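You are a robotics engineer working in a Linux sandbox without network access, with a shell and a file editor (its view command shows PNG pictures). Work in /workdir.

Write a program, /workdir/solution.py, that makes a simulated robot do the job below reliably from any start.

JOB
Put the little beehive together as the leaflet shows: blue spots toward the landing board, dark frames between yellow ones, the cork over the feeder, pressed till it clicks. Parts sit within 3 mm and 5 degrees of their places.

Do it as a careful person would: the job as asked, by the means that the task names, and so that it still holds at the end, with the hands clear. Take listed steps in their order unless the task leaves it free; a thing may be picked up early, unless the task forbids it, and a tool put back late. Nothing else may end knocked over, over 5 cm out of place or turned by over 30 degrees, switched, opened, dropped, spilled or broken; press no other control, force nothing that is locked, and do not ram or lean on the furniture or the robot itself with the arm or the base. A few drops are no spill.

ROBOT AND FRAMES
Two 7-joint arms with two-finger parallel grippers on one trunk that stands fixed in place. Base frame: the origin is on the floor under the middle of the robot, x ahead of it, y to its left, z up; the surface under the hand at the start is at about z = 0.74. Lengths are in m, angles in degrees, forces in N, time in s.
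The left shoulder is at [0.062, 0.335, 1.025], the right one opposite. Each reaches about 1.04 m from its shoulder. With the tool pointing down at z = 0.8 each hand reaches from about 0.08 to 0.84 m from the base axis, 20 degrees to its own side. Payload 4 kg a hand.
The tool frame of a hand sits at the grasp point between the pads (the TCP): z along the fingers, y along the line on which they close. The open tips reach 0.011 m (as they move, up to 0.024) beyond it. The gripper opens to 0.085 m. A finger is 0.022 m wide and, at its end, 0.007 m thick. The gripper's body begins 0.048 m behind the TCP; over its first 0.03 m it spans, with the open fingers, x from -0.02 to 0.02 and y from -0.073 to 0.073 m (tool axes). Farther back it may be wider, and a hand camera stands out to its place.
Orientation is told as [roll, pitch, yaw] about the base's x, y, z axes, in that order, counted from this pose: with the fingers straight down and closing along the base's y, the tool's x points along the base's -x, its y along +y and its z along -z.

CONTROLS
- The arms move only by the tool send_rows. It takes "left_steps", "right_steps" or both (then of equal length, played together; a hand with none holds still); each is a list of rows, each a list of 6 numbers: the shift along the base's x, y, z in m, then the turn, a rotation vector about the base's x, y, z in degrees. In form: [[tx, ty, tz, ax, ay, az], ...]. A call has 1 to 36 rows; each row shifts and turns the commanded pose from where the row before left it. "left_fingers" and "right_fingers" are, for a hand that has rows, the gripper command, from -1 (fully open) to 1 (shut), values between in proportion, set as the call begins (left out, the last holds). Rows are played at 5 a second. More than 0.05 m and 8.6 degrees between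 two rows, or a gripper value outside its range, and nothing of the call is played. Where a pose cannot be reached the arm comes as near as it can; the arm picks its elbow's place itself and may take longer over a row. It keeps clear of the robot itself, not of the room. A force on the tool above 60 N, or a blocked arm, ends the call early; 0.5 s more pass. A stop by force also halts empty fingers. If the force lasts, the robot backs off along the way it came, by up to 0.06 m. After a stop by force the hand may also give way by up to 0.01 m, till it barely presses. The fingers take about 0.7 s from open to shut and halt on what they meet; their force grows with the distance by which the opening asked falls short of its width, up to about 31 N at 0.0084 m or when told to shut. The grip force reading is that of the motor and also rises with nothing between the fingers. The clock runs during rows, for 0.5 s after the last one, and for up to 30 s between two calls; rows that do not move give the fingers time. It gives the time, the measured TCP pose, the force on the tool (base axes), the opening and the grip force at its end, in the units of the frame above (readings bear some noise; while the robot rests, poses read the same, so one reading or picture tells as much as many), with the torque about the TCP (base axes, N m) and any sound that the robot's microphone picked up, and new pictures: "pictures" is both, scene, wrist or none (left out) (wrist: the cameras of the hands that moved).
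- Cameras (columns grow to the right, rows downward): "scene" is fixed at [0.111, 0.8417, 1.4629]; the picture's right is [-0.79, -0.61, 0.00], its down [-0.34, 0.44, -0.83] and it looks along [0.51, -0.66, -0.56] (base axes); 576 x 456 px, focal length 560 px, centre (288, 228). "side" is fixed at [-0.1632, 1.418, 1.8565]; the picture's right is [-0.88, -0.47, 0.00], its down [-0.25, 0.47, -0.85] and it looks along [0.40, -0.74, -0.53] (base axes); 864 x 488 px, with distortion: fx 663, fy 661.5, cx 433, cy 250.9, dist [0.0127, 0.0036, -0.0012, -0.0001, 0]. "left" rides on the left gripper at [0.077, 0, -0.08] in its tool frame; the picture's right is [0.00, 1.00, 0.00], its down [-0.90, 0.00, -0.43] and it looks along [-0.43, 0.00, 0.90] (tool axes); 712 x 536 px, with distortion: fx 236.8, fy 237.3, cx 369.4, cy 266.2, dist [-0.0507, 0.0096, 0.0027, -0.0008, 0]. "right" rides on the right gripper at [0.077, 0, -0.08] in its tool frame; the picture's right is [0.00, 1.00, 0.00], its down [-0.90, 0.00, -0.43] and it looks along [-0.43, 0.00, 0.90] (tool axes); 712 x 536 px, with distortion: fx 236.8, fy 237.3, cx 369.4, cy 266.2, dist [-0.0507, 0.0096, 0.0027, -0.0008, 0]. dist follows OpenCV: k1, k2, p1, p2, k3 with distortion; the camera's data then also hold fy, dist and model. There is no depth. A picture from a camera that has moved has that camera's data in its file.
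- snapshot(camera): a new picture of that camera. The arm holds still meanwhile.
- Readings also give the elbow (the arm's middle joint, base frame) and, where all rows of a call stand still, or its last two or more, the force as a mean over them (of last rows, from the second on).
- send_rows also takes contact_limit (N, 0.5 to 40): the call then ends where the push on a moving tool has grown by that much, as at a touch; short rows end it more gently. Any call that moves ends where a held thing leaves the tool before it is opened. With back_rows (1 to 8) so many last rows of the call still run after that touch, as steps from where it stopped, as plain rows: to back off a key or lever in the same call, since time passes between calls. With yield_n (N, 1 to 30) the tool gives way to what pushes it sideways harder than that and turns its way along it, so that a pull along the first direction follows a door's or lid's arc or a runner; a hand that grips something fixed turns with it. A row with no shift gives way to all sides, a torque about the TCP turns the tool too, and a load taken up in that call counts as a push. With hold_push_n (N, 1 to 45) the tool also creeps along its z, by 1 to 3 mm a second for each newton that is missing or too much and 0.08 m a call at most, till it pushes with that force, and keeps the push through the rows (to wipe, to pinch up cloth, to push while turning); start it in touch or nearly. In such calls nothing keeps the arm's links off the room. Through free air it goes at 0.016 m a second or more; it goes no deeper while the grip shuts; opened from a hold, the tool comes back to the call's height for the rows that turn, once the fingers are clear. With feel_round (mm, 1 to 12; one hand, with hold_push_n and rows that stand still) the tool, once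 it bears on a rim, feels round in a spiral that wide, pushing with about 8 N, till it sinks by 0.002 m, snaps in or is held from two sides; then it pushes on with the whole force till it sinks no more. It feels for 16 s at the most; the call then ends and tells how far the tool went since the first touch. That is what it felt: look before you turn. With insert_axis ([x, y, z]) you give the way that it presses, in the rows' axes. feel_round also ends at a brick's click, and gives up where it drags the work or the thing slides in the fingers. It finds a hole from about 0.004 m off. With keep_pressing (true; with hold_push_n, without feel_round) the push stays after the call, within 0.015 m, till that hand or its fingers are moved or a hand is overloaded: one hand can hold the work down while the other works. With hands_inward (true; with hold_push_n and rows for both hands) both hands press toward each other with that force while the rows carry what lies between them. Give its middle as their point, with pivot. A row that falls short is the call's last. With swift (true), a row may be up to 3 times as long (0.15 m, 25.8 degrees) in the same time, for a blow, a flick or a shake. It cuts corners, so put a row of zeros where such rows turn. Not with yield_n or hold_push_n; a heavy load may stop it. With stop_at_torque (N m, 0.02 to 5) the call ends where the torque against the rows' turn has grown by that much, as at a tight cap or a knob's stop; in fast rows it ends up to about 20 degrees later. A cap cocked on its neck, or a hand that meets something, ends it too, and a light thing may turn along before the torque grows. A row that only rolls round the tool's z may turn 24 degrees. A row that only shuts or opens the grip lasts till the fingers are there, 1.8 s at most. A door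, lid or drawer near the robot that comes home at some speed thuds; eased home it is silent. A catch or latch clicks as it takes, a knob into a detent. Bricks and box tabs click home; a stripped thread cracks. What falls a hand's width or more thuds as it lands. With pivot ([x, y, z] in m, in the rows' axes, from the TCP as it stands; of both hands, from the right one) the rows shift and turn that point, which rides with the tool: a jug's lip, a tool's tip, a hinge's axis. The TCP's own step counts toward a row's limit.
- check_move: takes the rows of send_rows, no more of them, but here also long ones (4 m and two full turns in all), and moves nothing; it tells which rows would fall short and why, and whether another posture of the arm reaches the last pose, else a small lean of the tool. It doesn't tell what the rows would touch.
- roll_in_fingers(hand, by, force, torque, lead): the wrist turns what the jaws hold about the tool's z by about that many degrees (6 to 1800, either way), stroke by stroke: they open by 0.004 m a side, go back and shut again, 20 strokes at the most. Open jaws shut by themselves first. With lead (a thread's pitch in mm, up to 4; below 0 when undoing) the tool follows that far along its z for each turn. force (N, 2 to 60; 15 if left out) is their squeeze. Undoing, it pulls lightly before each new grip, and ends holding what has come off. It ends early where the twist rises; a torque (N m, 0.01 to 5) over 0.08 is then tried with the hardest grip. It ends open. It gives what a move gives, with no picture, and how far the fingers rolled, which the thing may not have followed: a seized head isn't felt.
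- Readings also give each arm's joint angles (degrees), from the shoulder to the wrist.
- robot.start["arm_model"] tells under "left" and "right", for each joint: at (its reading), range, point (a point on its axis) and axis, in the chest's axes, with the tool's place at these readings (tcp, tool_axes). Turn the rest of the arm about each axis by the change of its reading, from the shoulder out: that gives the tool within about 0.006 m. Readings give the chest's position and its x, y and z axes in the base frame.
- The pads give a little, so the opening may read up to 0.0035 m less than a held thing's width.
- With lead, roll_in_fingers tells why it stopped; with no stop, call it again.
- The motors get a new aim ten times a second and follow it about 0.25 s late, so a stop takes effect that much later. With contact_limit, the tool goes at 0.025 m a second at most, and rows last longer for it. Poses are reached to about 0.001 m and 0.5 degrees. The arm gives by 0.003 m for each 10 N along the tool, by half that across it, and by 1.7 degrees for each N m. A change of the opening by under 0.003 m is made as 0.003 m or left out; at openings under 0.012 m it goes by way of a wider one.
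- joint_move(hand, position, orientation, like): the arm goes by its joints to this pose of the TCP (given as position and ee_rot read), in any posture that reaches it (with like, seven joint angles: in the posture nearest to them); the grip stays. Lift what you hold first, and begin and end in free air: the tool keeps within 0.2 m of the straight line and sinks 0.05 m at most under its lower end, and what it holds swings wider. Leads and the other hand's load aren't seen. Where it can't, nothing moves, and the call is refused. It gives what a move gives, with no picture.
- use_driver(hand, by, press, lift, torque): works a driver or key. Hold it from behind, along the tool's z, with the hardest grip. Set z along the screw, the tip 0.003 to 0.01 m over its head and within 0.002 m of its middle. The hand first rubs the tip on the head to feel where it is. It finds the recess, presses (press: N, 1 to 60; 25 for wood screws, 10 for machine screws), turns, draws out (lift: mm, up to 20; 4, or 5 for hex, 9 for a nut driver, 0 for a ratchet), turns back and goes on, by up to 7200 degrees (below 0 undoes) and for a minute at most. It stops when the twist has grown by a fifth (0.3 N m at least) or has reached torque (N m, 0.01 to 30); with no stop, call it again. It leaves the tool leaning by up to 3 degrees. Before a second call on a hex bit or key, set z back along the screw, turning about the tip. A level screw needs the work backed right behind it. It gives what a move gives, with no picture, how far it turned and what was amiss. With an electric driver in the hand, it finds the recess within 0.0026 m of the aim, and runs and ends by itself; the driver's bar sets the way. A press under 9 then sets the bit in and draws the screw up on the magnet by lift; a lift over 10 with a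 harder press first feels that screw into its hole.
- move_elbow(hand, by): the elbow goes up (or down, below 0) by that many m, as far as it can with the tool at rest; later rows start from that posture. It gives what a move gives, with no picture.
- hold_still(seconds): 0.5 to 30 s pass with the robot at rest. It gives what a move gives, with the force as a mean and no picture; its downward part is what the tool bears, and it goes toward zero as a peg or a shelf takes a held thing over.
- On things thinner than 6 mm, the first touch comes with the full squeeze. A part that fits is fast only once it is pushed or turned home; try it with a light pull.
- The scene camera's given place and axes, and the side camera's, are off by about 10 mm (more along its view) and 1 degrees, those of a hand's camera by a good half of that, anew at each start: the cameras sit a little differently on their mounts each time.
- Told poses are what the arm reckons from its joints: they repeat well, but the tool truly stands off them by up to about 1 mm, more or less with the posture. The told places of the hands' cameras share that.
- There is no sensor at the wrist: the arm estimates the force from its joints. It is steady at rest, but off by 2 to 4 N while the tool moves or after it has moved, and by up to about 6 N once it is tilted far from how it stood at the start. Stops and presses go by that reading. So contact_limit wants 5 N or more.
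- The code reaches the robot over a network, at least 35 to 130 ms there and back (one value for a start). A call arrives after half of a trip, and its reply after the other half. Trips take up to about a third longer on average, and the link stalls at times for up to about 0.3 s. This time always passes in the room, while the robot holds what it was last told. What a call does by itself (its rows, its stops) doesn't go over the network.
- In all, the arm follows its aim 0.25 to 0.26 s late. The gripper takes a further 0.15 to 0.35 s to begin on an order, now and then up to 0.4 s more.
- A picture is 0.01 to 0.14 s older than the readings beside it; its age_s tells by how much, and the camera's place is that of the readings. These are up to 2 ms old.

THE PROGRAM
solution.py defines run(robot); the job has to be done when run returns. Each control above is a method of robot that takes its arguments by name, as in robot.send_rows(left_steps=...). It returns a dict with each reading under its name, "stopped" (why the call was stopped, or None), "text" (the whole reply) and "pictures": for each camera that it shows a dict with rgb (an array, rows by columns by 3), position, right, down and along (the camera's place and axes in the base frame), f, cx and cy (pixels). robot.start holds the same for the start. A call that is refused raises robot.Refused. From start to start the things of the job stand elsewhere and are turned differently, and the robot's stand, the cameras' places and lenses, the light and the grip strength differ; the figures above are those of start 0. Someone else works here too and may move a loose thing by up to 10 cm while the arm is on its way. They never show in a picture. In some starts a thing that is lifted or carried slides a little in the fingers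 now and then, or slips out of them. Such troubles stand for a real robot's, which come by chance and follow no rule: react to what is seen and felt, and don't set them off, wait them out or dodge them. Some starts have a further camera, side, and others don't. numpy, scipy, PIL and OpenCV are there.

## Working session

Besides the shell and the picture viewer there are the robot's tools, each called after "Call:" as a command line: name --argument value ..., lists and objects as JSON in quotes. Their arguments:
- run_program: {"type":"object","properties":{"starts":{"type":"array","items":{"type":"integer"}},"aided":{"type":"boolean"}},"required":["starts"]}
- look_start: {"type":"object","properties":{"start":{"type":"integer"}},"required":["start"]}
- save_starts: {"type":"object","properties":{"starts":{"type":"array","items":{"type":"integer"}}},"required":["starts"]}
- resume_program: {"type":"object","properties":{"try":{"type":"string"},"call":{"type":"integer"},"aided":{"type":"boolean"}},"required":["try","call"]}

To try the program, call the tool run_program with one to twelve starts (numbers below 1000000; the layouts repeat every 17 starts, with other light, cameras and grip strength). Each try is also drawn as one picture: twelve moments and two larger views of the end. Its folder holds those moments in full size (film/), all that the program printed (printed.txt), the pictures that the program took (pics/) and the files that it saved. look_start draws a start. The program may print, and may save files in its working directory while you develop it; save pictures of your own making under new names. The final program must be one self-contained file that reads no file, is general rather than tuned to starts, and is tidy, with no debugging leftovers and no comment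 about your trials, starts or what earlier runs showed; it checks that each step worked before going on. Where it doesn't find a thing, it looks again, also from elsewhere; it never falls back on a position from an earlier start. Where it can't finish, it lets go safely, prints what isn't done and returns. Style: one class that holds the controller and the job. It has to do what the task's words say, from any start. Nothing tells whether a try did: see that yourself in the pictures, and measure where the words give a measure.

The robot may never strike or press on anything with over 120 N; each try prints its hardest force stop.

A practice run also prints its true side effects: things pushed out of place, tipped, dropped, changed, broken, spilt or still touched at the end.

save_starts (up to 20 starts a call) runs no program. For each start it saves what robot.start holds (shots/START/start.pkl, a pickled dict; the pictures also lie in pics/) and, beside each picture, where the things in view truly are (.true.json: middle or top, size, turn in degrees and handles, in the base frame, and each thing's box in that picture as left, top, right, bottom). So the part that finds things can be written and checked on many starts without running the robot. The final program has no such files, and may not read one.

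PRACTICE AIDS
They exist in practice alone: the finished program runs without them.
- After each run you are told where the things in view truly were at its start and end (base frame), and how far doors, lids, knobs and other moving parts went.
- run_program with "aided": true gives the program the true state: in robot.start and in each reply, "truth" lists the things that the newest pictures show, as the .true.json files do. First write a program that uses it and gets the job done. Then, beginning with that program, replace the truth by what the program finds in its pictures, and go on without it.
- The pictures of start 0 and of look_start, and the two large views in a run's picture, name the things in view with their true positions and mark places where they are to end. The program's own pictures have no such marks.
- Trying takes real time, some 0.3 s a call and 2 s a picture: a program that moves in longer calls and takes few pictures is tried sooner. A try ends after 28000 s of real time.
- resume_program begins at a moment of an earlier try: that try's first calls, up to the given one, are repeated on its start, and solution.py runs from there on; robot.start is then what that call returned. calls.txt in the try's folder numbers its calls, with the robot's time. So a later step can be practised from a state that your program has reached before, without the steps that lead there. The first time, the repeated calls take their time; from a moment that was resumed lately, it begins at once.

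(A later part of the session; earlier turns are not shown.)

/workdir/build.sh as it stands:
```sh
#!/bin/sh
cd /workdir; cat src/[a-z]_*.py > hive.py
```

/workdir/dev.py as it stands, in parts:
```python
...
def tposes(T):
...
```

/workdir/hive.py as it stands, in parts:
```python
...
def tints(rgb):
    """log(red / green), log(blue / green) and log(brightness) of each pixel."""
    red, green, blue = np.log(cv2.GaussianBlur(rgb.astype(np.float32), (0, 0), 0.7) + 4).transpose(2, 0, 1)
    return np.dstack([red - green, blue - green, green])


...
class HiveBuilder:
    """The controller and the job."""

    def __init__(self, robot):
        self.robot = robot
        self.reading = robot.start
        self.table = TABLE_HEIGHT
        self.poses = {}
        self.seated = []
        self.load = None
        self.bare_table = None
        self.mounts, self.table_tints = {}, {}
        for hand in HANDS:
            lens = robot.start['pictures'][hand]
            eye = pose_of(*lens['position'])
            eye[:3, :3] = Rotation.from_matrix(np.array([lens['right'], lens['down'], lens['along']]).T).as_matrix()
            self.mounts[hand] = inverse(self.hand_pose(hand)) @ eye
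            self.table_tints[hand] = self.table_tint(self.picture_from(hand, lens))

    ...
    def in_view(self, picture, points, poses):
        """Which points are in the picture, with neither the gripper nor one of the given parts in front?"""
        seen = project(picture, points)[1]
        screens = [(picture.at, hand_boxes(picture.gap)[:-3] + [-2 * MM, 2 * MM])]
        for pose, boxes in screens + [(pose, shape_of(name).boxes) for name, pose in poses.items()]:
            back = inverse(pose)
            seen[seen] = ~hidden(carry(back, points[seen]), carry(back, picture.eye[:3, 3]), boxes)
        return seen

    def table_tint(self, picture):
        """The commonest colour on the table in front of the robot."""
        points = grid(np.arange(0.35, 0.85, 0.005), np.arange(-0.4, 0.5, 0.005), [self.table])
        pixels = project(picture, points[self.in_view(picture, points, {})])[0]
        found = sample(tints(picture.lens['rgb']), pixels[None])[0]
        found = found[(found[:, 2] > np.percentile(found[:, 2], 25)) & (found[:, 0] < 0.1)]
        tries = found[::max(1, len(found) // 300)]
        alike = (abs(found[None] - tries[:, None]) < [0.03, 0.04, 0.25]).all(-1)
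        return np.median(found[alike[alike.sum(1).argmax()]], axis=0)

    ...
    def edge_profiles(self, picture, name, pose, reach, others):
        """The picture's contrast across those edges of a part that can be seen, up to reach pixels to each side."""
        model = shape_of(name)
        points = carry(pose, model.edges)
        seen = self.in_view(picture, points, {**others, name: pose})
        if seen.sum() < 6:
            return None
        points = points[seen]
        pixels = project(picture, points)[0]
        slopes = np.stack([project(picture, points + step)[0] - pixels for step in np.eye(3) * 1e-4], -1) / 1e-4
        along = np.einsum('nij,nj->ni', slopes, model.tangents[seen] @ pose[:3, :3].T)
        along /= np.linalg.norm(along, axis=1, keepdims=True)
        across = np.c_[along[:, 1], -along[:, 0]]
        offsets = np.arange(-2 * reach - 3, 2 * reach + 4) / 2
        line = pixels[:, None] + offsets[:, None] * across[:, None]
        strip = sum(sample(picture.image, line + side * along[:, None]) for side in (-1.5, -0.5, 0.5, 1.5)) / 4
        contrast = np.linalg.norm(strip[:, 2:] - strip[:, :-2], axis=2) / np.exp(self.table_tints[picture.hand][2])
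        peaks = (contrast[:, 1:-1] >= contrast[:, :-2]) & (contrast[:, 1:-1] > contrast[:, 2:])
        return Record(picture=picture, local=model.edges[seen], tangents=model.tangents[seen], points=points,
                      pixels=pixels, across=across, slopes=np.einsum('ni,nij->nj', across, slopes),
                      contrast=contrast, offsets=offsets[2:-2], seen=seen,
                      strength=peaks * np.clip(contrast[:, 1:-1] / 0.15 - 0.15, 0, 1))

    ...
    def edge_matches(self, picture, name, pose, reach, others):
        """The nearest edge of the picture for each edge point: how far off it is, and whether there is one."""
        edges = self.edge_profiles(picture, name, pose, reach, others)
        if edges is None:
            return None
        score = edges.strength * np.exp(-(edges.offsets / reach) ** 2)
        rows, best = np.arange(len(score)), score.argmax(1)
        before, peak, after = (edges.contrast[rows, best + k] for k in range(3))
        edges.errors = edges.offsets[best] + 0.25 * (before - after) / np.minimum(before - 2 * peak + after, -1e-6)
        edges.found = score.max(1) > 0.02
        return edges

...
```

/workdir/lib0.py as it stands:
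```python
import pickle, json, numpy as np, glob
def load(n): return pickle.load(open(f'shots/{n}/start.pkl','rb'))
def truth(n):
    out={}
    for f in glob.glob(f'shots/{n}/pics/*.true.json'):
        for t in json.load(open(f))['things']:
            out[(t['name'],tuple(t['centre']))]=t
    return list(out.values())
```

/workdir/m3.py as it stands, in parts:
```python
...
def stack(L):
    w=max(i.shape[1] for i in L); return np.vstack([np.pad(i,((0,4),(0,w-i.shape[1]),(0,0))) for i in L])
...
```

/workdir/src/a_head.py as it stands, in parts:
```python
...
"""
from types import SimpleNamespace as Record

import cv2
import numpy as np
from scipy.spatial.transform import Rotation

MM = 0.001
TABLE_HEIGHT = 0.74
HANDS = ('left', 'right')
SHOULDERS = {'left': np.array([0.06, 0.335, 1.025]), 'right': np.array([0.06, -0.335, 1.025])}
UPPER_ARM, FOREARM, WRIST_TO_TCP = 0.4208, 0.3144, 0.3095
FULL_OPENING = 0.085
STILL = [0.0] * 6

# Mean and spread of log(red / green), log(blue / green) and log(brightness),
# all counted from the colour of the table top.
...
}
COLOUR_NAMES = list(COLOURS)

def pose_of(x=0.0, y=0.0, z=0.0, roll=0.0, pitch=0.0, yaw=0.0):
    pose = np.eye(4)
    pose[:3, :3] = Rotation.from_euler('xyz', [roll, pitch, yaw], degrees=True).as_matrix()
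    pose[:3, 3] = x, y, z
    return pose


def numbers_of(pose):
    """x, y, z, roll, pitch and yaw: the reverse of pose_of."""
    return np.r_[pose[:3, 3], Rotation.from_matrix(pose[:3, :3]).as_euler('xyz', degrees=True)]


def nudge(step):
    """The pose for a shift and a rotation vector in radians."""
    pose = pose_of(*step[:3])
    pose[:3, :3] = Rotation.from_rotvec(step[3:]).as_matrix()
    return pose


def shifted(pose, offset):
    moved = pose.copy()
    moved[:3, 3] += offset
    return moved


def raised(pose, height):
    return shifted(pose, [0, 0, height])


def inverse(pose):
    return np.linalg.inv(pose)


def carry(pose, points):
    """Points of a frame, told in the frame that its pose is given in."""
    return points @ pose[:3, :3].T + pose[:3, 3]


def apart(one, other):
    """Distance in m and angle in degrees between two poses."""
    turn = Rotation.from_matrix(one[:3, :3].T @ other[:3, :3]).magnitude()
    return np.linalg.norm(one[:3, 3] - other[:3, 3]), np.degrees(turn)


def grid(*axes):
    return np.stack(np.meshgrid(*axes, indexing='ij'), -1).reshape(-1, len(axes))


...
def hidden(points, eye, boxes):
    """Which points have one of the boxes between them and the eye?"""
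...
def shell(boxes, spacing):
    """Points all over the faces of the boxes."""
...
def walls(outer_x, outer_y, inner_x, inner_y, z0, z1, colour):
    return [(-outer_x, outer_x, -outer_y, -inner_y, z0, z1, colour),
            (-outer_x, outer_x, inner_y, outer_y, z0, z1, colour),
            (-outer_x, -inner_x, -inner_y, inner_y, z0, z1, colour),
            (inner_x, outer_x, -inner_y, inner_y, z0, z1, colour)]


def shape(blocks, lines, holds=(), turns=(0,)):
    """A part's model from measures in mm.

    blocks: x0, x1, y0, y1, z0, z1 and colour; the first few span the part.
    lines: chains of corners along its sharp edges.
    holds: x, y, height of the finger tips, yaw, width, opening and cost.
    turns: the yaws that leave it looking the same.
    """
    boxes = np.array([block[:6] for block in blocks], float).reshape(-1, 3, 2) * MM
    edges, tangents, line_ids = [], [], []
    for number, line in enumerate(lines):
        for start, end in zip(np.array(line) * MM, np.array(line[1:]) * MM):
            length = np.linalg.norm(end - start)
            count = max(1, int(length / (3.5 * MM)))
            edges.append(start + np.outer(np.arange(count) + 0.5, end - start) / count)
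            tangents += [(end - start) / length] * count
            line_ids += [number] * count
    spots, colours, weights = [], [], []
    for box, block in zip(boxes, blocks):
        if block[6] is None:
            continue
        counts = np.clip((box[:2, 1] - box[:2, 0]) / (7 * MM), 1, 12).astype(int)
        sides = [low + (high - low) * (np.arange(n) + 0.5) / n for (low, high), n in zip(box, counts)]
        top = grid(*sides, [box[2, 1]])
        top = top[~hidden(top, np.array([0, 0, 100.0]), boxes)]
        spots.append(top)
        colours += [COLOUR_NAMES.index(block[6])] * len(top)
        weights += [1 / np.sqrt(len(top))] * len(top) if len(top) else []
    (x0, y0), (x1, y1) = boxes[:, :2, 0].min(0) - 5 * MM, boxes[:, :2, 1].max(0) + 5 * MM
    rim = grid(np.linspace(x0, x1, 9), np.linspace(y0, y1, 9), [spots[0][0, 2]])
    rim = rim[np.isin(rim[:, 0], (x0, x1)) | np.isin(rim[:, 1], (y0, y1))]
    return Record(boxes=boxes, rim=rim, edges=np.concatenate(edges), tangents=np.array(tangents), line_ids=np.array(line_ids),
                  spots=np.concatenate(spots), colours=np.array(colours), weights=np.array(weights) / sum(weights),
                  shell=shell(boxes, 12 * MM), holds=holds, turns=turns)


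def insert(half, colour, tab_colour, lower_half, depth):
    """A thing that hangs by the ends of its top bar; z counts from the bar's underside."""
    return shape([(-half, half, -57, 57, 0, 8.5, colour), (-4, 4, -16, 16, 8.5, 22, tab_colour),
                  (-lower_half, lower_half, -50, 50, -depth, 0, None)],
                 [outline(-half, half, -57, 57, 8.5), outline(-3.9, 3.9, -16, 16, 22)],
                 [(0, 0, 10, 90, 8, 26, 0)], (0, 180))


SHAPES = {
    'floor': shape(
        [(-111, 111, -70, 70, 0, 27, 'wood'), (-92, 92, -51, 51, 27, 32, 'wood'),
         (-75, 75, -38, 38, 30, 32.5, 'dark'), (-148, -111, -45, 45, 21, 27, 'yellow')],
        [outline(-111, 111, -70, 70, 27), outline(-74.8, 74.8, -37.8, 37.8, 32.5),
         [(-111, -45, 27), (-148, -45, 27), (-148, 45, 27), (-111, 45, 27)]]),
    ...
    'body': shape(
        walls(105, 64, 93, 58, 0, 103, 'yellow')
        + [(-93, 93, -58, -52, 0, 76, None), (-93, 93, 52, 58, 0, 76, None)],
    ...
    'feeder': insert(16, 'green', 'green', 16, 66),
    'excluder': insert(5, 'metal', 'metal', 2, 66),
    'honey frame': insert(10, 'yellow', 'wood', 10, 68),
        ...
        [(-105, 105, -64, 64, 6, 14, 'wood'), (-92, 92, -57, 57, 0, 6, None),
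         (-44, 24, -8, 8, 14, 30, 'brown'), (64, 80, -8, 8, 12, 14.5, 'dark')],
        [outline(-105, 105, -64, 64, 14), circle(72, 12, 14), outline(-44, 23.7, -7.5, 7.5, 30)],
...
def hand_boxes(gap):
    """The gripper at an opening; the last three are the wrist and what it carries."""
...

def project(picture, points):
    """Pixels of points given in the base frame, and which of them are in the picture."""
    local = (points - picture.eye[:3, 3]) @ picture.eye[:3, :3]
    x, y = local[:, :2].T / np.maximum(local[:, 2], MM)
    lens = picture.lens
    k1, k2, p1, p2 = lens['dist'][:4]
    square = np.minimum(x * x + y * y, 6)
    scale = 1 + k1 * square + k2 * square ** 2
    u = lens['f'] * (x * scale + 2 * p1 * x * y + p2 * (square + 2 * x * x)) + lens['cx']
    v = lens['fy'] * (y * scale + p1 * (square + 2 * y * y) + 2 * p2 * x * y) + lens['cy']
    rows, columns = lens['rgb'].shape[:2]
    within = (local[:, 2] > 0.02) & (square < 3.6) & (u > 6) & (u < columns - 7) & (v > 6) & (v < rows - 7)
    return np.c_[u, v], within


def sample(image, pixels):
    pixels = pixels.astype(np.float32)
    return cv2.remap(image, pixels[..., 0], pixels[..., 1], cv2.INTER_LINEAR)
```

```bash
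cd /workdir/src && python3 - <<'E'
s=open('a_head.py').read()
i=s.index("# Mean and spread"); j=s.index("COLOUR_NAMES")
s=s[:i]+'''# Middle and tolerance of log(red / green), log(blue / green) and log(brightness),
# all counted from the colour of the table top.
COLOURS = {
    'table': ((0.00, 0.00, -0.15), (0.05, 0.07, 0.60)),
    'wood': ((0.26, -0.13, -0.15), (0.09, 0.09, 0.35)),
    'cream': ((0.19, -0.28, 0.12), (0.07, 0.15, 0.25)),
    'yellow': ((0.28, -0.60, -0.05), (0.10, 0.35, 0.35)),
    'brown': ((0.29, -0.02, -0.65), (0.15, 0.17, 0.60)),
    'green': ((-0.60, -0.28, -0.70), (0.42, 0.25, 1.40)),
    'metal': ((0.07, 0.13, 0.05), (0.06, 0.07, 0.55)),
    'mesh': ((0.03, 0.17, -0.58), (0.07, 0.07, 0.35)),
    'black': ((0.20, -0.10, -2.20), (0.60, 0.60, 1.20)),
}
'''+s[j:]
s=s.replace("(-75, 75, -38, 38, 30, 32.5, 'dark'), (-148, -111, -45, 45, 21, 27, 'yellow')","(-75, 75, -38, 38, 30, 32.5, 'mesh'), (-148, -111, -45, 45, 21, 27, 'cream')")
s=s.replace("walls(105, 64, 93, 58, 0, 103, 'yellow')","walls(105, 64, 93, 58, 0, 103, 'cream')").replace("14.5, 'dark')","14.5, 'black')")
s=s.replace("import numpy as np\n","import numpy as np\nfrom scipy.optimize import least_squares\n").replace("from types","from itertools import combinations\nfrom types")
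s=s.replace('''def shifted(pose''','''def step_of(pose):
    """The reverse of nudge."""
    return np.r_[pose[:3, 3], Rotation.from_matrix(pose[:3, :3]).as_rotvec()]


def nudged(pose, pivot, step):
    """The pose after a step that is told in the frame of the pivot."""
    return pivot @ nudge(step) @ inverse(pivot) @ pose


def level(pose, height):
    return pose_of(pose[0, 3], pose[1, 3], height, yaw=numbers_of(pose)[5])


def wrapped(degrees):
    return (degrees + 180) % 360 - 180


def shifted(pose''')
s=s.replace("    edges, tangents, line_ids = [], [], []\n    for number, line in enumerate(lines):","    edges, tangents = [], []\n    for line in lines:").replace("            line_ids += [number] * count\n","").replace(" line_ids=np.array(line_ids),","")
s=s.replace('''def project(picture''','''def posture(hand, poses):
    """The arm's joint angles for each pose, with the elbow straight above the line from shoulder to wrist."""
    poses = np.reshape(poses, (-1, 4, 4))
    side = 1 if hand == 'left' else -1
    reach = poses[:, :3, 3] + WRIST_TO_TCP * poses[:, :3, 2] - SHOULDERS[hand]
    heading = np.arctan2(reach[:, 1], reach[:, 0])
    bend = ((reach ** 2).sum(1) - UPPER_ARM ** 2 - FOREARM ** 2) / (2 * UPPER_ARM * FOREARM)
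    elbow = np.arccos(np.clip(bend, -1, 1))
    shoulder = (np.arctan2(np.hypot(reach[:, 0], reach[:, 1]), reach[:, 2])
                - np.arctan2(FOREARM * np.sin(elbow), UPPER_ARM + FOREARM * np.cos(elbow)))
    forearm = Rotation.from_euler('ZY', np.c_[heading, shoulder + elbow]).inv().as_matrix()
    wrist = forearm @ poses[:, :3, :3] * [1, -1, -1]
    return np.degrees(np.c_[-side * heading, shoulder, 0 * heading, elbow,
                            side * np.arctan2(wrist[:, 1, 2], wrist[:, 0, 2]), np.arccos(wrist[:, 2, 2]),
                            side * np.arctan2(wrist[:, 2, 1], -wrist[:, 2, 0])])


def strain(hand, poses):
    """0 for poses that the arm takes with ease, more near its limits and infinite beyond them."""
    joints = posture(hand, poses)
    over = np.maximum((EASY_JOINTS[0] - joints) / (EASY_JOINTS[0] - JOINT_LIMITS[0]),
                      (joints - EASY_JOINTS[1]) / (JOINT_LIMITS[1] - EASY_JOINTS[1])).clip(0)
    return np.where(over.max(1) < 1, 6 * (over ** 2).sum(1), np.inf)


def between(start, end, stride):
    """Poses from one set of six numbers to another, at most a stride apart and easing in and out."""
    change = end - start
    count = int(np.ceil(max(np.linalg.norm(change[:3]) / stride, np.linalg.norm(change[3:]) / (180 * stride))))
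    shares = np.r_[(np.arange(count) + 0.5) / max(count, 1), 1] if count > 1 else [1]
    return [pose_of(*(start + share * change)) for share in shares]


def cells(points):
    """Row and column in the map of the table."""
    found = np.round((points[..., :2] - MAP_CORNER) / MAP_CELL).astype(int).clip(0, np.array(MAP_SIZE) - 1)
    return found[..., 0], found[..., 1]


def project(picture''')
s=s.replace('''STILL = [0.0] * 6
''','''EASY_JOINTS = np.array([(-60, -20, -1, 42, -50, 35, -100), (65, 80, 1, 125, 50, 95, 100)])
JOINT_LIMITS = np.array([(-90, -45, -2, 20, -100, 15, -155), (80, 100, 2, 142, 100, 113, 155)])
STILL = [0.0] * 6
MAP_CORNER, MAP_CELL, MAP_SIZE = np.array([0.1, -0.8]), 0.002, (500, 850)
''')
open('a_head.py','w').write(s)
E
cat > b_vision.py <<'E'


def tints(rgb):
    """log(red / green), log(blue / green) and log(brightness) of each pixel."""
    red, green, blue = np.log(cv2.GaussianBlur(rgb.astype(np.float32), (0, 0), 0.7) + 4).transpose(2, 0, 1)
    return np.dstack([red - green, blue - green, green])


def shape_of(name):
    return SHAPES[name.rstrip(' 12')]


def spread(*values):
    """Three lengths in mm and three angles in degrees, as m and radians."""
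    return np.r_[np.array(values[:3]) * MM, np.radians(values[3:])]


# How far a part may be off: the moves that are tried through, and what is left to the fit.
RESTING = Record(moves=spread(7, 7, 0, 0, 0, 4), slack=spread(5, 5, 0.3, 0.05, 0.05, 3))
UNSURE = Record(moves=spread(12, 12, 0, 0, 0, 6), slack=spread(8, 8, 6, 1.5, 1.5, 4))
GRIPPED = Record(moves=spread(6, 0, 6, 0, 4, 0), slack=spread(3, 0.5, 2, 0.7, 1.5, 0.7))

LOOSE_PARTS = ('floor', 'roof', 'slide', 'body', 'cover', 'cork')
INSERTS = ('feeder', 'excluder', 'honey frame 1', 'honey frame 2', 'brood frame 1', 'brood frame 2')
RAIL_HEIGHT = 76 * MM
BLUE_SPOTS = np.array([(-105, 0, 48), (-72, 64, 48), (-72, -64, 48)]) * MM

# Views over each hand's half of the table: x, y outward from the middle, z, pitch and turn of the wrist.
SURVEY_VIEWS = ((0.48, 0.30, 1.00, -15, -100), (0.52, 0.12, 1.00, 20, -100), (0.54, 0.22, 1.05, 15, 0),
                (0.48, 0.12, 0.98, -15, 100), (0.52, 0.32, 1.00, 20, 100))


class HiveBuilder:
    """The controller and the job."""

    def __init__(self, robot):
        self.robot = robot
        self.reading = robot.start
        self.table = TABLE_HEIGHT
        self.bare_table = np.ones(MAP_SIZE, bool)
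        self.poses = {}
        self.hive = ['floor']
        self.load = None
        self.mounts, self.table_tints = {}, {}
        for hand in HANDS:
            lens = robot.start['pictures'][hand]
            eye = pose_of(*lens['position'])
            eye[:3, :3] = Rotation.from_matrix(np.array([lens['right'], lens['down'], lens['along']]).T).as_matrix()
            self.mounts[hand] = inverse(self.hand_pose(hand)) @ eye
            self.table_tints[hand] = self.table_tint(self.picture_from(hand, lens))

    # Pictures

    def picture_from(self, hand, lens):
        at = self.hand_pose(hand)
        return Record(hand=hand, at=at, eye=at @ self.mounts[hand], gap=self.gap(hand), lens=lens, colours={},
                      image=cv2.GaussianBlur(lens['rgb'].astype(np.float32), (0, 0), 0.6), tints=tints(lens['rgb']))

    def photograph(self, hand):
        return self.picture_from(hand, self.robot.snapshot(camera=hand)['pictures'][hand])

    def in_view(self, picture, points, poses):
        """Which points are in the picture, with neither the gripper nor one of the given parts in front?"""
        seen = project(picture, points)[1]
        screens = [(picture.at, hand_boxes(picture.gap)[:-3] + [-2 * MM, 2 * MM])]
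        for pose, boxes in screens + [(pose, shape_of(name).boxes) for name, pose in poses.items()]:
            back = inverse(pose)
            seen[seen] = ~hidden(carry(back, points[seen]), carry(back, picture.eye[:3, 3]), boxes)
        return seen

    def table_tint(self, picture):
        """The commonest colour on the table in front of the robot."""
        points = grid(np.arange(0.35, 0.85, 0.005), np.arange(-0.4, 0.5, 0.005), [self.table])
        pixels = project(picture, points[self.in_view(picture, points, {})])[0]
        found = sample(picture.tints, pixels[None])[0]
        found = found[(found[:, 2] > np.percentile(found[:, 2], 25)) & (found[:, 0] < 0.1)]
        tries = found[::max(1, len(found) // 300)]
        alike = (abs(found[None] - tries[:, None]) < [0.03, 0.04, 0.25]).all(-1)
        return np.median(found[alike[alike.sum(1).argmax()]], axis=0)

    def likeness(self, picture, colour):
        """From 0 to 1, how well each pixel fits a colour."""
        if colour not in picture.colours:
            middle, tolerance = COLOURS[colour]
            off = (((picture.tints - self.table_tints[picture.hand] - middle) / tolerance) ** 2).sum(-1)
            picture.colours[colour] = (1 / (1 + (off / 1.6) ** 3)).astype(np.float32)
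        return picture.colours[colour]

    def colour_match(self, picture, name, pose):
        model = shape_of(name)
        points = carry(pose, model.spots)
        seen = self.in_view(picture, points, {**self.poses, name: pose})
        if not seen.any():
            return 0.0
        pixels = np.round(project(picture, points[seen])[0]).astype(int)
        fits = [self.likeness(picture, colour)[v, u] for colour, (u, v) in zip(model.colours[seen], pixels)]
        return np.average(fits, weights=model.weights[seen])

    def colour_guesses(self, picture, name, around, radii):
        """The likeliest upright poses of a part in a region, by the colours of its top faces."""
        model, cell = shape_of(name), 3.5 * MM
        yaws = np.arange(0, 360 // len(model.turns), 5)
        spots = np.r_[model.spots, model.rim]
        colours = [*model.colours] + [model.colours[0]] * len(model.rim)
        weights = np.r_[model.weights, [-0.4 / len(model.rim)] * len(model.rim)].astype(np.float32)
        border = int(np.hypot(*spots[:, :2].T).max() / cell) + 2
        xs, ys = (middle + cell * np.arange(-int(radius / cell) - border, int(radius / cell) + border + 1)
                  for middle, radius in zip(around, radii))
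        covered = np.zeros(picture.image.shape[:2], np.uint8)
        for box in hand_boxes(picture.gap)[:-3]:
            pixels, within = project(picture, carry(picture.at, shell(box[None], 0.01)))
            if within.any():
                cv2.fillConvexPoly(covered, cv2.convexHull(pixels[within].astype(np.int32)), 1)
        layers = {}
        for height, colour in set(zip(spots[:, 2], colours)):
            pixels, within = project(picture, grid(xs, ys, [around[2] + height]))
            layer = sample(np.where(covered, np.float32(0.3), self.likeness(picture, colour)),
                           pixels.reshape(len(xs), len(ys), 2))
            layers[height, colour] = np.where(within.reshape(layer.shape), layer, np.float32(0.3))
        rows, columns = len(xs) - 2 * border, len(ys) - 2 * border
        scores = np.zeros((len(yaws), rows, columns), np.float32)
        for score, yaw in zip(scores, yaws):
            corners = np.round(carry(pose_of(yaw=yaw), spots)[:, :2] / cell).astype(int) + border
            for (i, j), height, colour, weight in zip(corners, spots[:, 2], colours, weights):
                score += weight * layers[height, colour][i:i + rows, j:j + columns]
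        guesses = []
        while len(guesses) < 4 and scores.max() > 0.3:
            k, i, j = np.unravel_index(scores.argmax(), scores.shape)
            guesses.append(pose_of(xs[i + border], ys[j + border], around[2], yaw=yaws[k]))
            similar = abs(wrapped((yaws - yaws[k]) * len(model.turns))) <= 15 * len(model.turns)
            scores[similar, max(i - 3, 0):i + 4, max(j - 3, 0):j + 4] = 0
        return guesses

    # Edges

    def edge_profiles(self, picture, name, pose, pivot, reach):
        """The picture's contrast across those edges of a part that can be seen, up to reach pixels to each side."""
        model = shape_of(name)
        points = carry(pose, model.edges)
        seen = self.in_view(picture, points, {**self.poses, name: pose})
        if seen.sum() < 8:
            return None
        points = points[seen]
        pixels = project(picture, points)[0]
        slopes = np.stack([project(picture, points + step)[0] - pixels for step in np.eye(3) * 1e-4], -1) / 1e-4
        along = np.einsum('nij,nj->ni', slopes, model.tangents[seen] @ pose[:3, :3].T)
        along /= np.linalg.norm(along, axis=1, keepdims=True)
        across = np.c_[along[:, 1], -along[:, 0]]
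        slopes = np.einsum('ni,nij->nj', across, slopes)
        levers = np.c_[slopes @ pivot[:3, :3], np.cross(points - pivot[:3, 3], slopes) @ pivot[:3, :3]]
        offsets = np.arange(-2 * reach - 3, 2 * reach + 4) / 2
        line = pixels[:, None] + offsets[:, None] * across[:, None]
        strip = sum(sample(picture.image, line + side * along[:, None]) for side in (-1.5, -0.5, 0.5, 1.5)) / 4
        contrast = np.linalg.norm(strip[:, 2:] - strip[:, :-2], axis=2) / np.exp(self.table_tints[picture.hand][2])
        peaks = (contrast[:, 1:-1] >= contrast[:, :-2]) & (contrast[:, 1:-1] > contrast[:, 2:])
        return Record(seen=seen, pixels=pixels, levers=levers, contrast=contrast, offsets=offsets[2:-2],
                      strength=peaks * np.clip(contrast[:, 1:-1] / 0.15 - 0.15, 0, 1))

    def vote(self, picture, name, pose, pivot, moves):
        """The pose within the moves, each taken either way, at which most edges meet edges of the picture."""
        probe = self.edge_profiles(picture, name, pose, pivot, 1)
        if probe is None:
            return pose
        effect = probe.levers * moves
        sizes = np.percentile(abs(effect), 75, axis=0)
        counts = np.minimum(np.ceil(sizes / 1.2), 9).astype(int)
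        tries = grid(*(np.arange(-count, count + 1) / max(count, 1) for count in counts))
        reach = int(min(abs(effect).sum(1).max(), 60)) + 1
        strength = self.edge_profiles(picture, name, pose, pivot, reach).strength
        blur = max(1.2, 1.1 * (sizes / np.maximum(counts, 1)).max())
        support = cv2.GaussianBlur(strength, (2 * int(3 * blur) + 1, 1), blur) * np.sqrt(2 * np.pi) * blur
        columns = np.clip(np.round(2 * (tries @ effect.T + reach)).astype(int) + 1, 0, support.shape[1] - 1)
        scores = np.minimum(support, 1)[np.arange(len(effect)), columns].mean(1) - 0.01 * (tries ** 2).sum(1)
        return nudged(pose, pivot, tries[scores.argmax()] * moves)

    def edge_matches(self, picture, name, pose, pivot, reach):
        """The nearest edge of the picture for each edge point: how far off it is, and whether there is one."""
        edges = self.edge_profiles(picture, name, pose, pivot, reach)
        if edges is not None:
            score = edges.strength * np.exp(-(edges.offsets / reach) ** 2)
            best = score.argmax(1)
            before, peak, after = (edges.contrast[np.arange(len(score)), best + k] for k in range(3))
            edges.errors = edges.offsets[best] + 0.25 * (before - after) / np.minimum(before - 2 * peak + after, -1e-6)
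            edges.found = score.max(1) > 0.02
        return edges

    def measure(self, picture, name, guess, doubt, pivot=None):
        """A part's pose near a guess, with a grade from 0 to 1 for how well the picture bears it out."""
        pivot = guess if pivot is None else pivot
        start = self.vote(picture, name, guess, pivot, doubt.moves)
        total = np.zeros(6)
        for reach in (3, 2, 2):
            edges = self.edge_matches(picture, name, nudged(start, pivot, total), pivot, reach)
            if edges is None:
                return Record(pose=guess, grade=0.0, seen=0.0)
            step = np.zeros(6)
            for _ in range(4):
                weights = edges.found / (1 + ((edges.errors - edges.levers @ step) / (0.25 * reach)) ** 2)
                knowledge = edges.levers.T @ (edges.levers * weights[:, None]) + np.diag(doubt.slack ** -2)
                step = np.linalg.solve(knowledge, edges.levers.T @ (weights * edges.errors) - total / doubt.slack ** 2)
            total += step
        pose = nudged(start, pivot, total)
        allowed = np.maximum(0.8, 0.5 * MM * np.linalg.norm(edges.levers[:, :3], axis=1))
        met = edges.found & (abs(edges.errors - edges.levers @ step) < allowed)
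        lengthwise = abs(shape_of(name).tangents[edges.seen, 0]) > 0.7
        weakest = min(met[group].mean() if group.sum() >= 3 else 0 for group in (lengthwise, ~lengthwise))
        grade = (weakest + met.mean()) / 2 * min(1, self.colour_match(picture, name, pose) / 0.6)
        return Record(pose=pose, grade=grade, seen=edges.seen.mean(), covariance=np.linalg.inv(knowledge))

    def search(self, picture, name, around, radii, doubt):
        """Measurements of a part at its likeliest places in a region, the best first."""
        fits = [self.measure(picture, name, guess, doubt) for guess in self.colour_guesses(picture, name, around, radii)]
        twins = [pose for other, pose in self.poses.items() if other != name and shape_of(other) is shape_of(name)]
        fits = [fit for fit in fits if fit.grade > 0.6 and fit.seen > 0.35
                and all(apart(fit.pose, twin)[0] > 0.015 for twin in twins)]
        return sorted(fits, key=lambda fit: -fit.grade * fit.seen ** 0.3)

    # The survey

    def survey_pictures(self, hand):
        """Take pictures of a hand's half of the table from several sides."""
        side = 1 if hand == 'left' else -1
        pictures = []
        for x, y, z, pitch, twist in SURVEY_VIEWS:
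            heading = np.degrees(np.arctan2(side * y - SHOULDERS[hand][1], x - SHOULDERS[hand][0]))
            self.go(hand, pose_of(x, side * y, z, 0, pitch, heading + 180 + twist), FULL_OPENING)
            pictures.append(self.photograph(hand))
        return pictures

    def find_in(self, pictures, name, doubt):
        """Set a part's pose from the first place where two of the pictures agree on it."""
        around, radii = (0.58, 0.05, self.table), (0.34, 0.7)
        if name in INSERTS:
            around, radii = raised(self.poses['rack'], RAIL_HEIGHT)[:3, 3], (0.13, 0.13)
            pictures = sorted(pictures, key=lambda picture: np.hypot(*(picture.eye[:2, 3] - around[:2])))
        for picture in pictures:
            for fit in self.search(picture, name, around, radii, doubt):
                checks = [self.measure(other, name, level(fit.pose, around[2]), doubt) for other in pictures]
                checks = [check for check in checks if check.grade > 0.65 and check.seen > 0.4]
                if len(checks) >= 2:
                    best = min(checks, key=lambda check: np.trace(check.covariance[:2, :2]))
                    self.poses[name] = level(best.pose, around[2])
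                    return True
        return False

    def calibrate(self, pictures):
        """Find how the cameras truly sit on the hands, from parts seen from several sides."""
        names = [name for name in self.poses if name != 'cork' and name not in INSERTS]
        sightings = []
        for picture in pictures:
            for number, name in enumerate(names):
                fit = self.measure(picture, name, self.poses[name], UNSURE)
                if fit.grade > 0.7 and fit.seen > 0.4:
                    covariance = fit.covariance + np.diag(spread(0.3, 0.3, 0.3, 0.08, 0.08, 0.08) ** 2)
                    sightings.append((picture, number, inverse(picture.eye) @ fit.pose,
                                      inverse(np.linalg.cholesky(covariance))))

        def unpack(values):
            mounts = {hand: self.mounts[hand] @ nudge(values[6 * k:6 * k + 6]) for k, hand in enumerate(HANDS)}
            steps = values[13:].reshape(-1, 3)
            return mounts, [self.poses[name] @ nudge([x, y, values[12], 0, 0, turn])
                            for name, (x, y, turn) in zip(names, steps)]

        def misfit(values):
            mounts, poses = unpack(values)
            errors = [weight @ step_of(inverse(poses[number]) @ picture.at @ mounts[picture.hand] @ seen)
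                      for picture, number, seen, weight in sightings]
            table_error = (self.table + values[12] - TABLE_HEIGHT) / (1.5 * MM)
            return np.r_[np.ravel(errors), values[:12] / np.tile(spread(10, 10, 10, 1, 1, 1), 2), table_error]

        values = least_squares(misfit, np.zeros(13 + 3 * len(names)), loss='soft_l1', x_scale=MM).x
        values = least_squares(misfit, values, loss='cauchy', f_scale=1.5, x_scale=MM).x
        self.mounts, poses = unpack(values)
        self.poses.update(zip(names, poses))
        self.table += values[12]
        for picture in pictures:
            picture.eye = picture.at @ self.mounts[picture.hand]

    def blue_end(self, picture, pose):
        """Above 0 where a picture shows the body's blue spots at the front of this pose, below 0 at its back."""
        evidence = 0
        for sign, turned in ((1, pose), (-1, pose @ pose_of(yaw=180))):
            points = carry(turned, BLUE_SPOTS)
            seen = self.in_view(picture, points, {**self.poses, 'body': turned})
            pixels = project(picture, points)[0]
            tall = np.linalg.norm(project(picture, points + [0, 0, 0.012])[0] - pixels, axis=1) > 2.5
            found = sample(picture.tints, pixels[None])[0] - self.table_tints[picture.hand]
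            evidence += sign * np.clip(3 * (found[:, 1] - found[:, 0]), -1, 1)[seen & tall].sum()
        return evidence

    def map_table(self, pictures):
        """Mark where the bare table top was seen, or a part stands on it."""
        points = grid(*(corner + MAP_CELL * np.arange(size) for corner, size in zip(MAP_CORNER, MAP_SIZE)), [self.table])
        votes = np.zeros(MAP_SIZE)
        for picture in pictures:
            pixels, within = project(picture, points)
            alike = sample(self.likeness(picture, 'table'), pixels.reshape(*MAP_SIZE, 2))
            votes += within.reshape(MAP_SIZE) & (alike > 0.6)
        known = ((votes >= 2) | (self.part_heights(self.poses) > 0)).astype(np.uint8)
        for operation, size in ((cv2.MORPH_OPEN, 3), (cv2.MORPH_CLOSE, 21)):
            known = cv2.morphologyEx(known, operation, np.ones((size, size), np.uint8))
        patches = cv2.connectedComponents(known)[1]
        self.bare_table = patches == patches[cells(self.poses['floor'][:3, 3])]

    def study(self, pictures):
        """Find the parts and calibrate the cameras. Returns the names of what is missing."""
        pictures = sorted(pictures, key=lambda picture: -picture.eye[2, 3])
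        for name in LOOSE_PARTS[:-1] + ('rack',):
            if name not in self.poses:
                self.find_in(pictures, name, UNSURE)
        if 'floor' not in self.poses or 'rack' not in self.poses:
            return ['floor or rack']
        self.calibrate(pictures)
        self.calibrate(pictures)
        for name in LOOSE_PARTS + INSERTS:
            if name not in self.poses:
                self.find_in(pictures, name, RESTING)
        if 'body' in self.poses:
            evidence = sum(self.blue_end(picture, self.poses['body']) for picture in pictures)
            self.poses['body'] = self.poses['body'] @ pose_of(yaw=180 * (evidence < 0))
            if abs(evidence) < 1.5:
                del self.poses['body']
        self.map_table(pictures)
        return [name for name in LOOSE_PARTS + INSERTS if name not in self.poses]

    def survey(self):
        for hand in HANDS:
            self.park(hand, afresh=True)
        for _ in range(3):
            missing = self.study(self.survey_pictures('right') + self.survey_pictures('left'))
            if not missing:
                return
        raise RuntimeError('not found: ' + ', '.join(missing))
E
sed -i "s/colours += \[COLOUR_NAMES.index(block\[6\])\] \* len(top)/colours += [block[6]] * len(top)/; /^COLOUR_NAMES/d" a_head.py
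cat > c_move.py <<'E'

    # Moving

    def hand_pose(self, hand):
        return pose_of(*self.reading[hand + '_position'], *self.reading[hand + '_ee_rot'])

    def gap(self, hand):
        return self.reading[hand + '_finger_gap']

    def send(self, hand, rows, gap=None, **options):
        """Play rows. Returns why they were stopped, if they were."""
        if gap is not None:
            options[hand + '_fingers'] = float(np.clip(1 - 2 * gap / FULL_OPENING, -1, 1))
        for first in range(0, len(rows), 36):
            self.reading = self.robot.send_rows(**{hand + '_steps': rows[first:first + 36]}, **options)
            if self.reading['stopped']:
                break
        if self.load and self.load.hand == hand and gap is None:
            self.poses[self.load.name] = self.hand_pose(hand) @ self.load.grip
            if self.gap(hand) < self.load.width - 4 * MM:
                name, self.load = self.load.name, None
                raise RuntimeError(f'the {name} left the fingers')
        return self.reading['stopped']

    def follow(self, hand, poses, gap=None, **options):
        poses = [self.hand_pose(hand), *poses]
        rows = [[*map(float, after[:3, 3] - before[:3, 3]),
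                 *map(float, Rotation.from_matrix(after[:3, :3] @ before[:3, :3].T).as_rotvec(degrees=True))]
                for before, after in zip(poses, poses[1:])]
        return self.send(hand, rows + [STILL], gap, **options)

    def line_to(self, hand, goal, stride):
        start, end = numbers_of(self.hand_pose(hand)), numbers_of(goal)
        end[5] = start[5] + wrapped(end[5] - start[5])
        return between(start, end, stride)

    def move(self, hand, goal, stride=0.025):
        """A straight move through free air."""
        stopped = self.follow(hand, self.line_to(hand, goal, stride))
        if stopped:
            raise RuntimeError(stopped)

    def settle(self, hand, goal):
        """A straight move that ends as exactly as the arm can."""
        for _ in range(3):
            distance, angle = apart(self.hand_pose(hand), goal)
            if distance < 0.3 * MM and angle < 0.12:
                break
            self.move(hand, goal, 0.012)

    def feel(self, hand, goal, force=8):
        """A slow, straight move that ends at a touch. Returns whether there was one."""
        for _ in range(3):
            before = self.hand_pose(hand)
            way = goal[:3, 3] - before[:3, 3]
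            length = np.linalg.norm(way)
            left = np.r_[np.arange(length - 5 * MM, 12 * MM, -5 * MM), np.arange(min(length, 12 * MM), 0, -2 * MM), 0]
            poses = [shifted(goal, -way * rest / length) for rest in left]
            if not self.follow(hand, poses, contact_limit=force):
                return False
            if apart(before, self.hand_pose(hand))[0] < 1.5 * MM or apart(goal, self.hand_pose(hand))[0] < 4.5 * MM:
                break
        return True

    def part_heights(self, names):
        """A map of how high these parts stand above the table."""
        heights = np.zeros(MAP_SIZE, np.float32)
        corners = [carry(self.poses[name], grid(*box)) for name in names for box in shape_of(name).boxes]
        for box in sorted(corners, key=lambda box: box[:, 2].max()):
            cv2.fillConvexPoly(heights, cv2.convexHull(np.int32(cells(box)[::-1]).T.copy()), box[:, 2].max() - self.table)
        return heights

    def ground(self, without=(), margin=0.0):
        """A map of the height of all obstacles. What is not seen as table, beyond the parts, counts as a steep bank."""
        heights = self.part_heights([name for name in self.poses if name not in without])
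        bank = cv2.distanceTransform((~self.bare_table).astype(np.uint8), cv2.DIST_L2, 3) * MAP_CELL
        bank[:cells(np.array([0.55, 0]))[0]] = 0
        heights = np.maximum(heights, np.minimum(1.8 * bank, 0.28))
        size = 2 * int(margin / MAP_CELL) + 1
        return self.table + margin + cv2.dilate(heights, np.ones((size, size), np.uint8))

    @staticmethod
    def clear(poses, points, ground):
        for pose in poses:
            placed = carry(pose, points)
            if (placed[:, 2] < ground[cells(placed)]).any():
                return False
        return True

    def bulk(self, hand, gap):
        """Points all over a hand and what it holds, in the hand's frame."""
        points = shell(hand_boxes(gap), 12 * MM)
        if self.load and self.load.hand == hand:
            points = np.r_[points, carry(self.load.grip, shape_of(self.load.name).shell)]
        return points

    def route(self, hand, goal, gap):
        """Waypoints to a pose: up, across and down, if need be by way of a place where the wrist turns with ease."""
        start, end = numbers_of(self.hand_pose(hand)), numbers_of(goal)
        ground = self.ground([self.load.name] if self.load else [], 12 * MM)
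        points = self.bulk(hand, max(gap, self.gap(hand)))
        outward = (start[:2] + end[:2]) / 2 - SHOULDERS[hand][:2]
        middle = SHOULDERS[hand][:2] + 0.47 * outward / np.linalg.norm(outward)

        def above(numbers, height):
            while height > numbers[2] and not np.isfinite(strain(hand, pose_of(*numbers[:2], height, *numbers[3:]))[0]):
                height -= 0.01
            return np.r_[numbers[:2], max(height, numbers[2]), numbers[3:]]

        ways = []
        for turn in (end[5] - start[5] + extra for extra in (-360, 0, 360)):
            if abs(turn) < 330:
                last = np.r_[end[:5], start[5] + turn]
                ways.append((abs(turn) / 1000, [start, start, last, last]))
                for height in np.arange(min(start[2], end[2]) + 0.02, 1.14, 0.02):
                    up, down = above(start, height), above(last, height)
                    cost = abs(turn) / 1000 + max(height - start[2], 0) + max(height - end[2], 0) + 0.01
                    ways.append((cost, [start, up, down, last]))
                    ways.append((cost + 0.3, [start, up, np.r_[middle, height, start[3:]],
                                              np.r_[middle, height, last[3:]], down, last]))
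        for _, way in sorted(ways, key=lambda entry: entry[0]):
            across = [pose for one, other in zip(way[1:-2], way[2:-1]) for pose in between(one, other, 0.02)]
            strains = strain(hand, across)
            out_of_reach = np.isinf(strains) & np.logical_or.accumulate(np.isfinite(strains))
            if np.isfinite(strains[-1]) and not out_of_reach.any() and self.clear(across, points, ground):
                return way
        return None

    def go(self, hand, goal, gap=None):
        """Bring a hand, with what it holds, to a pose over the obstacles. The other hand makes way."""
        self.park(HANDS[hand == 'left'])
        way = self.route(hand, goal, gap or 0)
        if way is None:
            raise RuntimeError(f'no way for the {hand} hand')
        stride = 0.03 if self.load else 0.042
        poses = [pose for one, other in zip(way, way[1:]) if (one != other).any() for pose in between(one, other, stride)]
        stopped = self.follow(hand, poses, gap)
        if stopped:
            raise RuntimeError(stopped)

    def park(self, hand, afresh=False):
        """Put a hand out of the way at its own side; afresh, with the arm's posture set anew."""
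        side = 1 if hand == 'left' else -1
        home = pose_of(0.36, side * 0.56, 1.1, yaw=180 + side * 37)
        if afresh:
            numbers = numbers_of(home).tolist()
            self.reading = self.robot.joint_move(hand=hand, position=numbers[:3], orientation=numbers[3:],
                                                 like=posture(hand, home)[0].tolist())
        elif apart(self.hand_pose(hand), home)[0] > 0.02:
            self.go(hand, home)
E
cat > z_tail.py <<'E'


def run(robot):
    HiveBuilder(robot).assemble()
E
cd /workdir; ./build.sh
cat > devrun.py <<'E'
import pickle,time
from hive import *
import hive
from dev import tposes
np.set_printoptions(precision=4,suppress=True,linewidth=220)
def nums(p): n=numbers_of(p); return '[%.1f %.1f %.1f | %.1f %.1f %.1f]'%(*(n[:3]*1e3),*n[3:])
class Dev(HiveBuilder):
    npic=0; truth=None
    def photograph(s,hand):
        r=s.robot.snapshot(camera=hand); p=s.picture_from(hand,r['pictures'][hand])
        s.npic+=1
        if r.get('truth'): s.truth=tposes(r['truth']); s.raw=r['truth']
        pickle.dump(dict(hand=hand,lens=p.lens,reading={k:v for k,v in s.reading.items() if k not in('pictures','truth','arm_model')},truth=r.get('truth'),
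             state={k:getattr(s,k) for k in('poses','mounts','table','table_tints','hive','load')}),open('p%03d.pkl'%s.npic,'wb'))
        print('PIC',s.npic,hand,nums(p.at),'t',s.reading['t'])
        return p
    def send(s,hand,rows,gap=None,**o):
        try: return super().send(hand,rows,gap,**o)
        finally:
            r=s.reading; snd=[l for l in r['text'].split('\n') if 'sound' in l.lower() or 'click' in l.lower()]
            print('  send',hand[0],len(rows),gap,o or '',nums(s.hand_pose(hand)),'F',r[hand+'_force'],'g',r[hand+'_finger_gap'],'J',np.round(r[hand+'_joint angles']).astype(int).tolist(),(r['stopped'] or '')[:90],snd or '')
E
cat > solution.py <<'E'
import sys; sys.path.insert(0,'/workdir')
from devrun import *
def run(robot):
    b=Dev(robot)
    for hand in HANDS: b.park(hand,afresh=True)
    b.survey_pictures('right'); b.survey_pictures('left')
E
```

```text
(no output)
```

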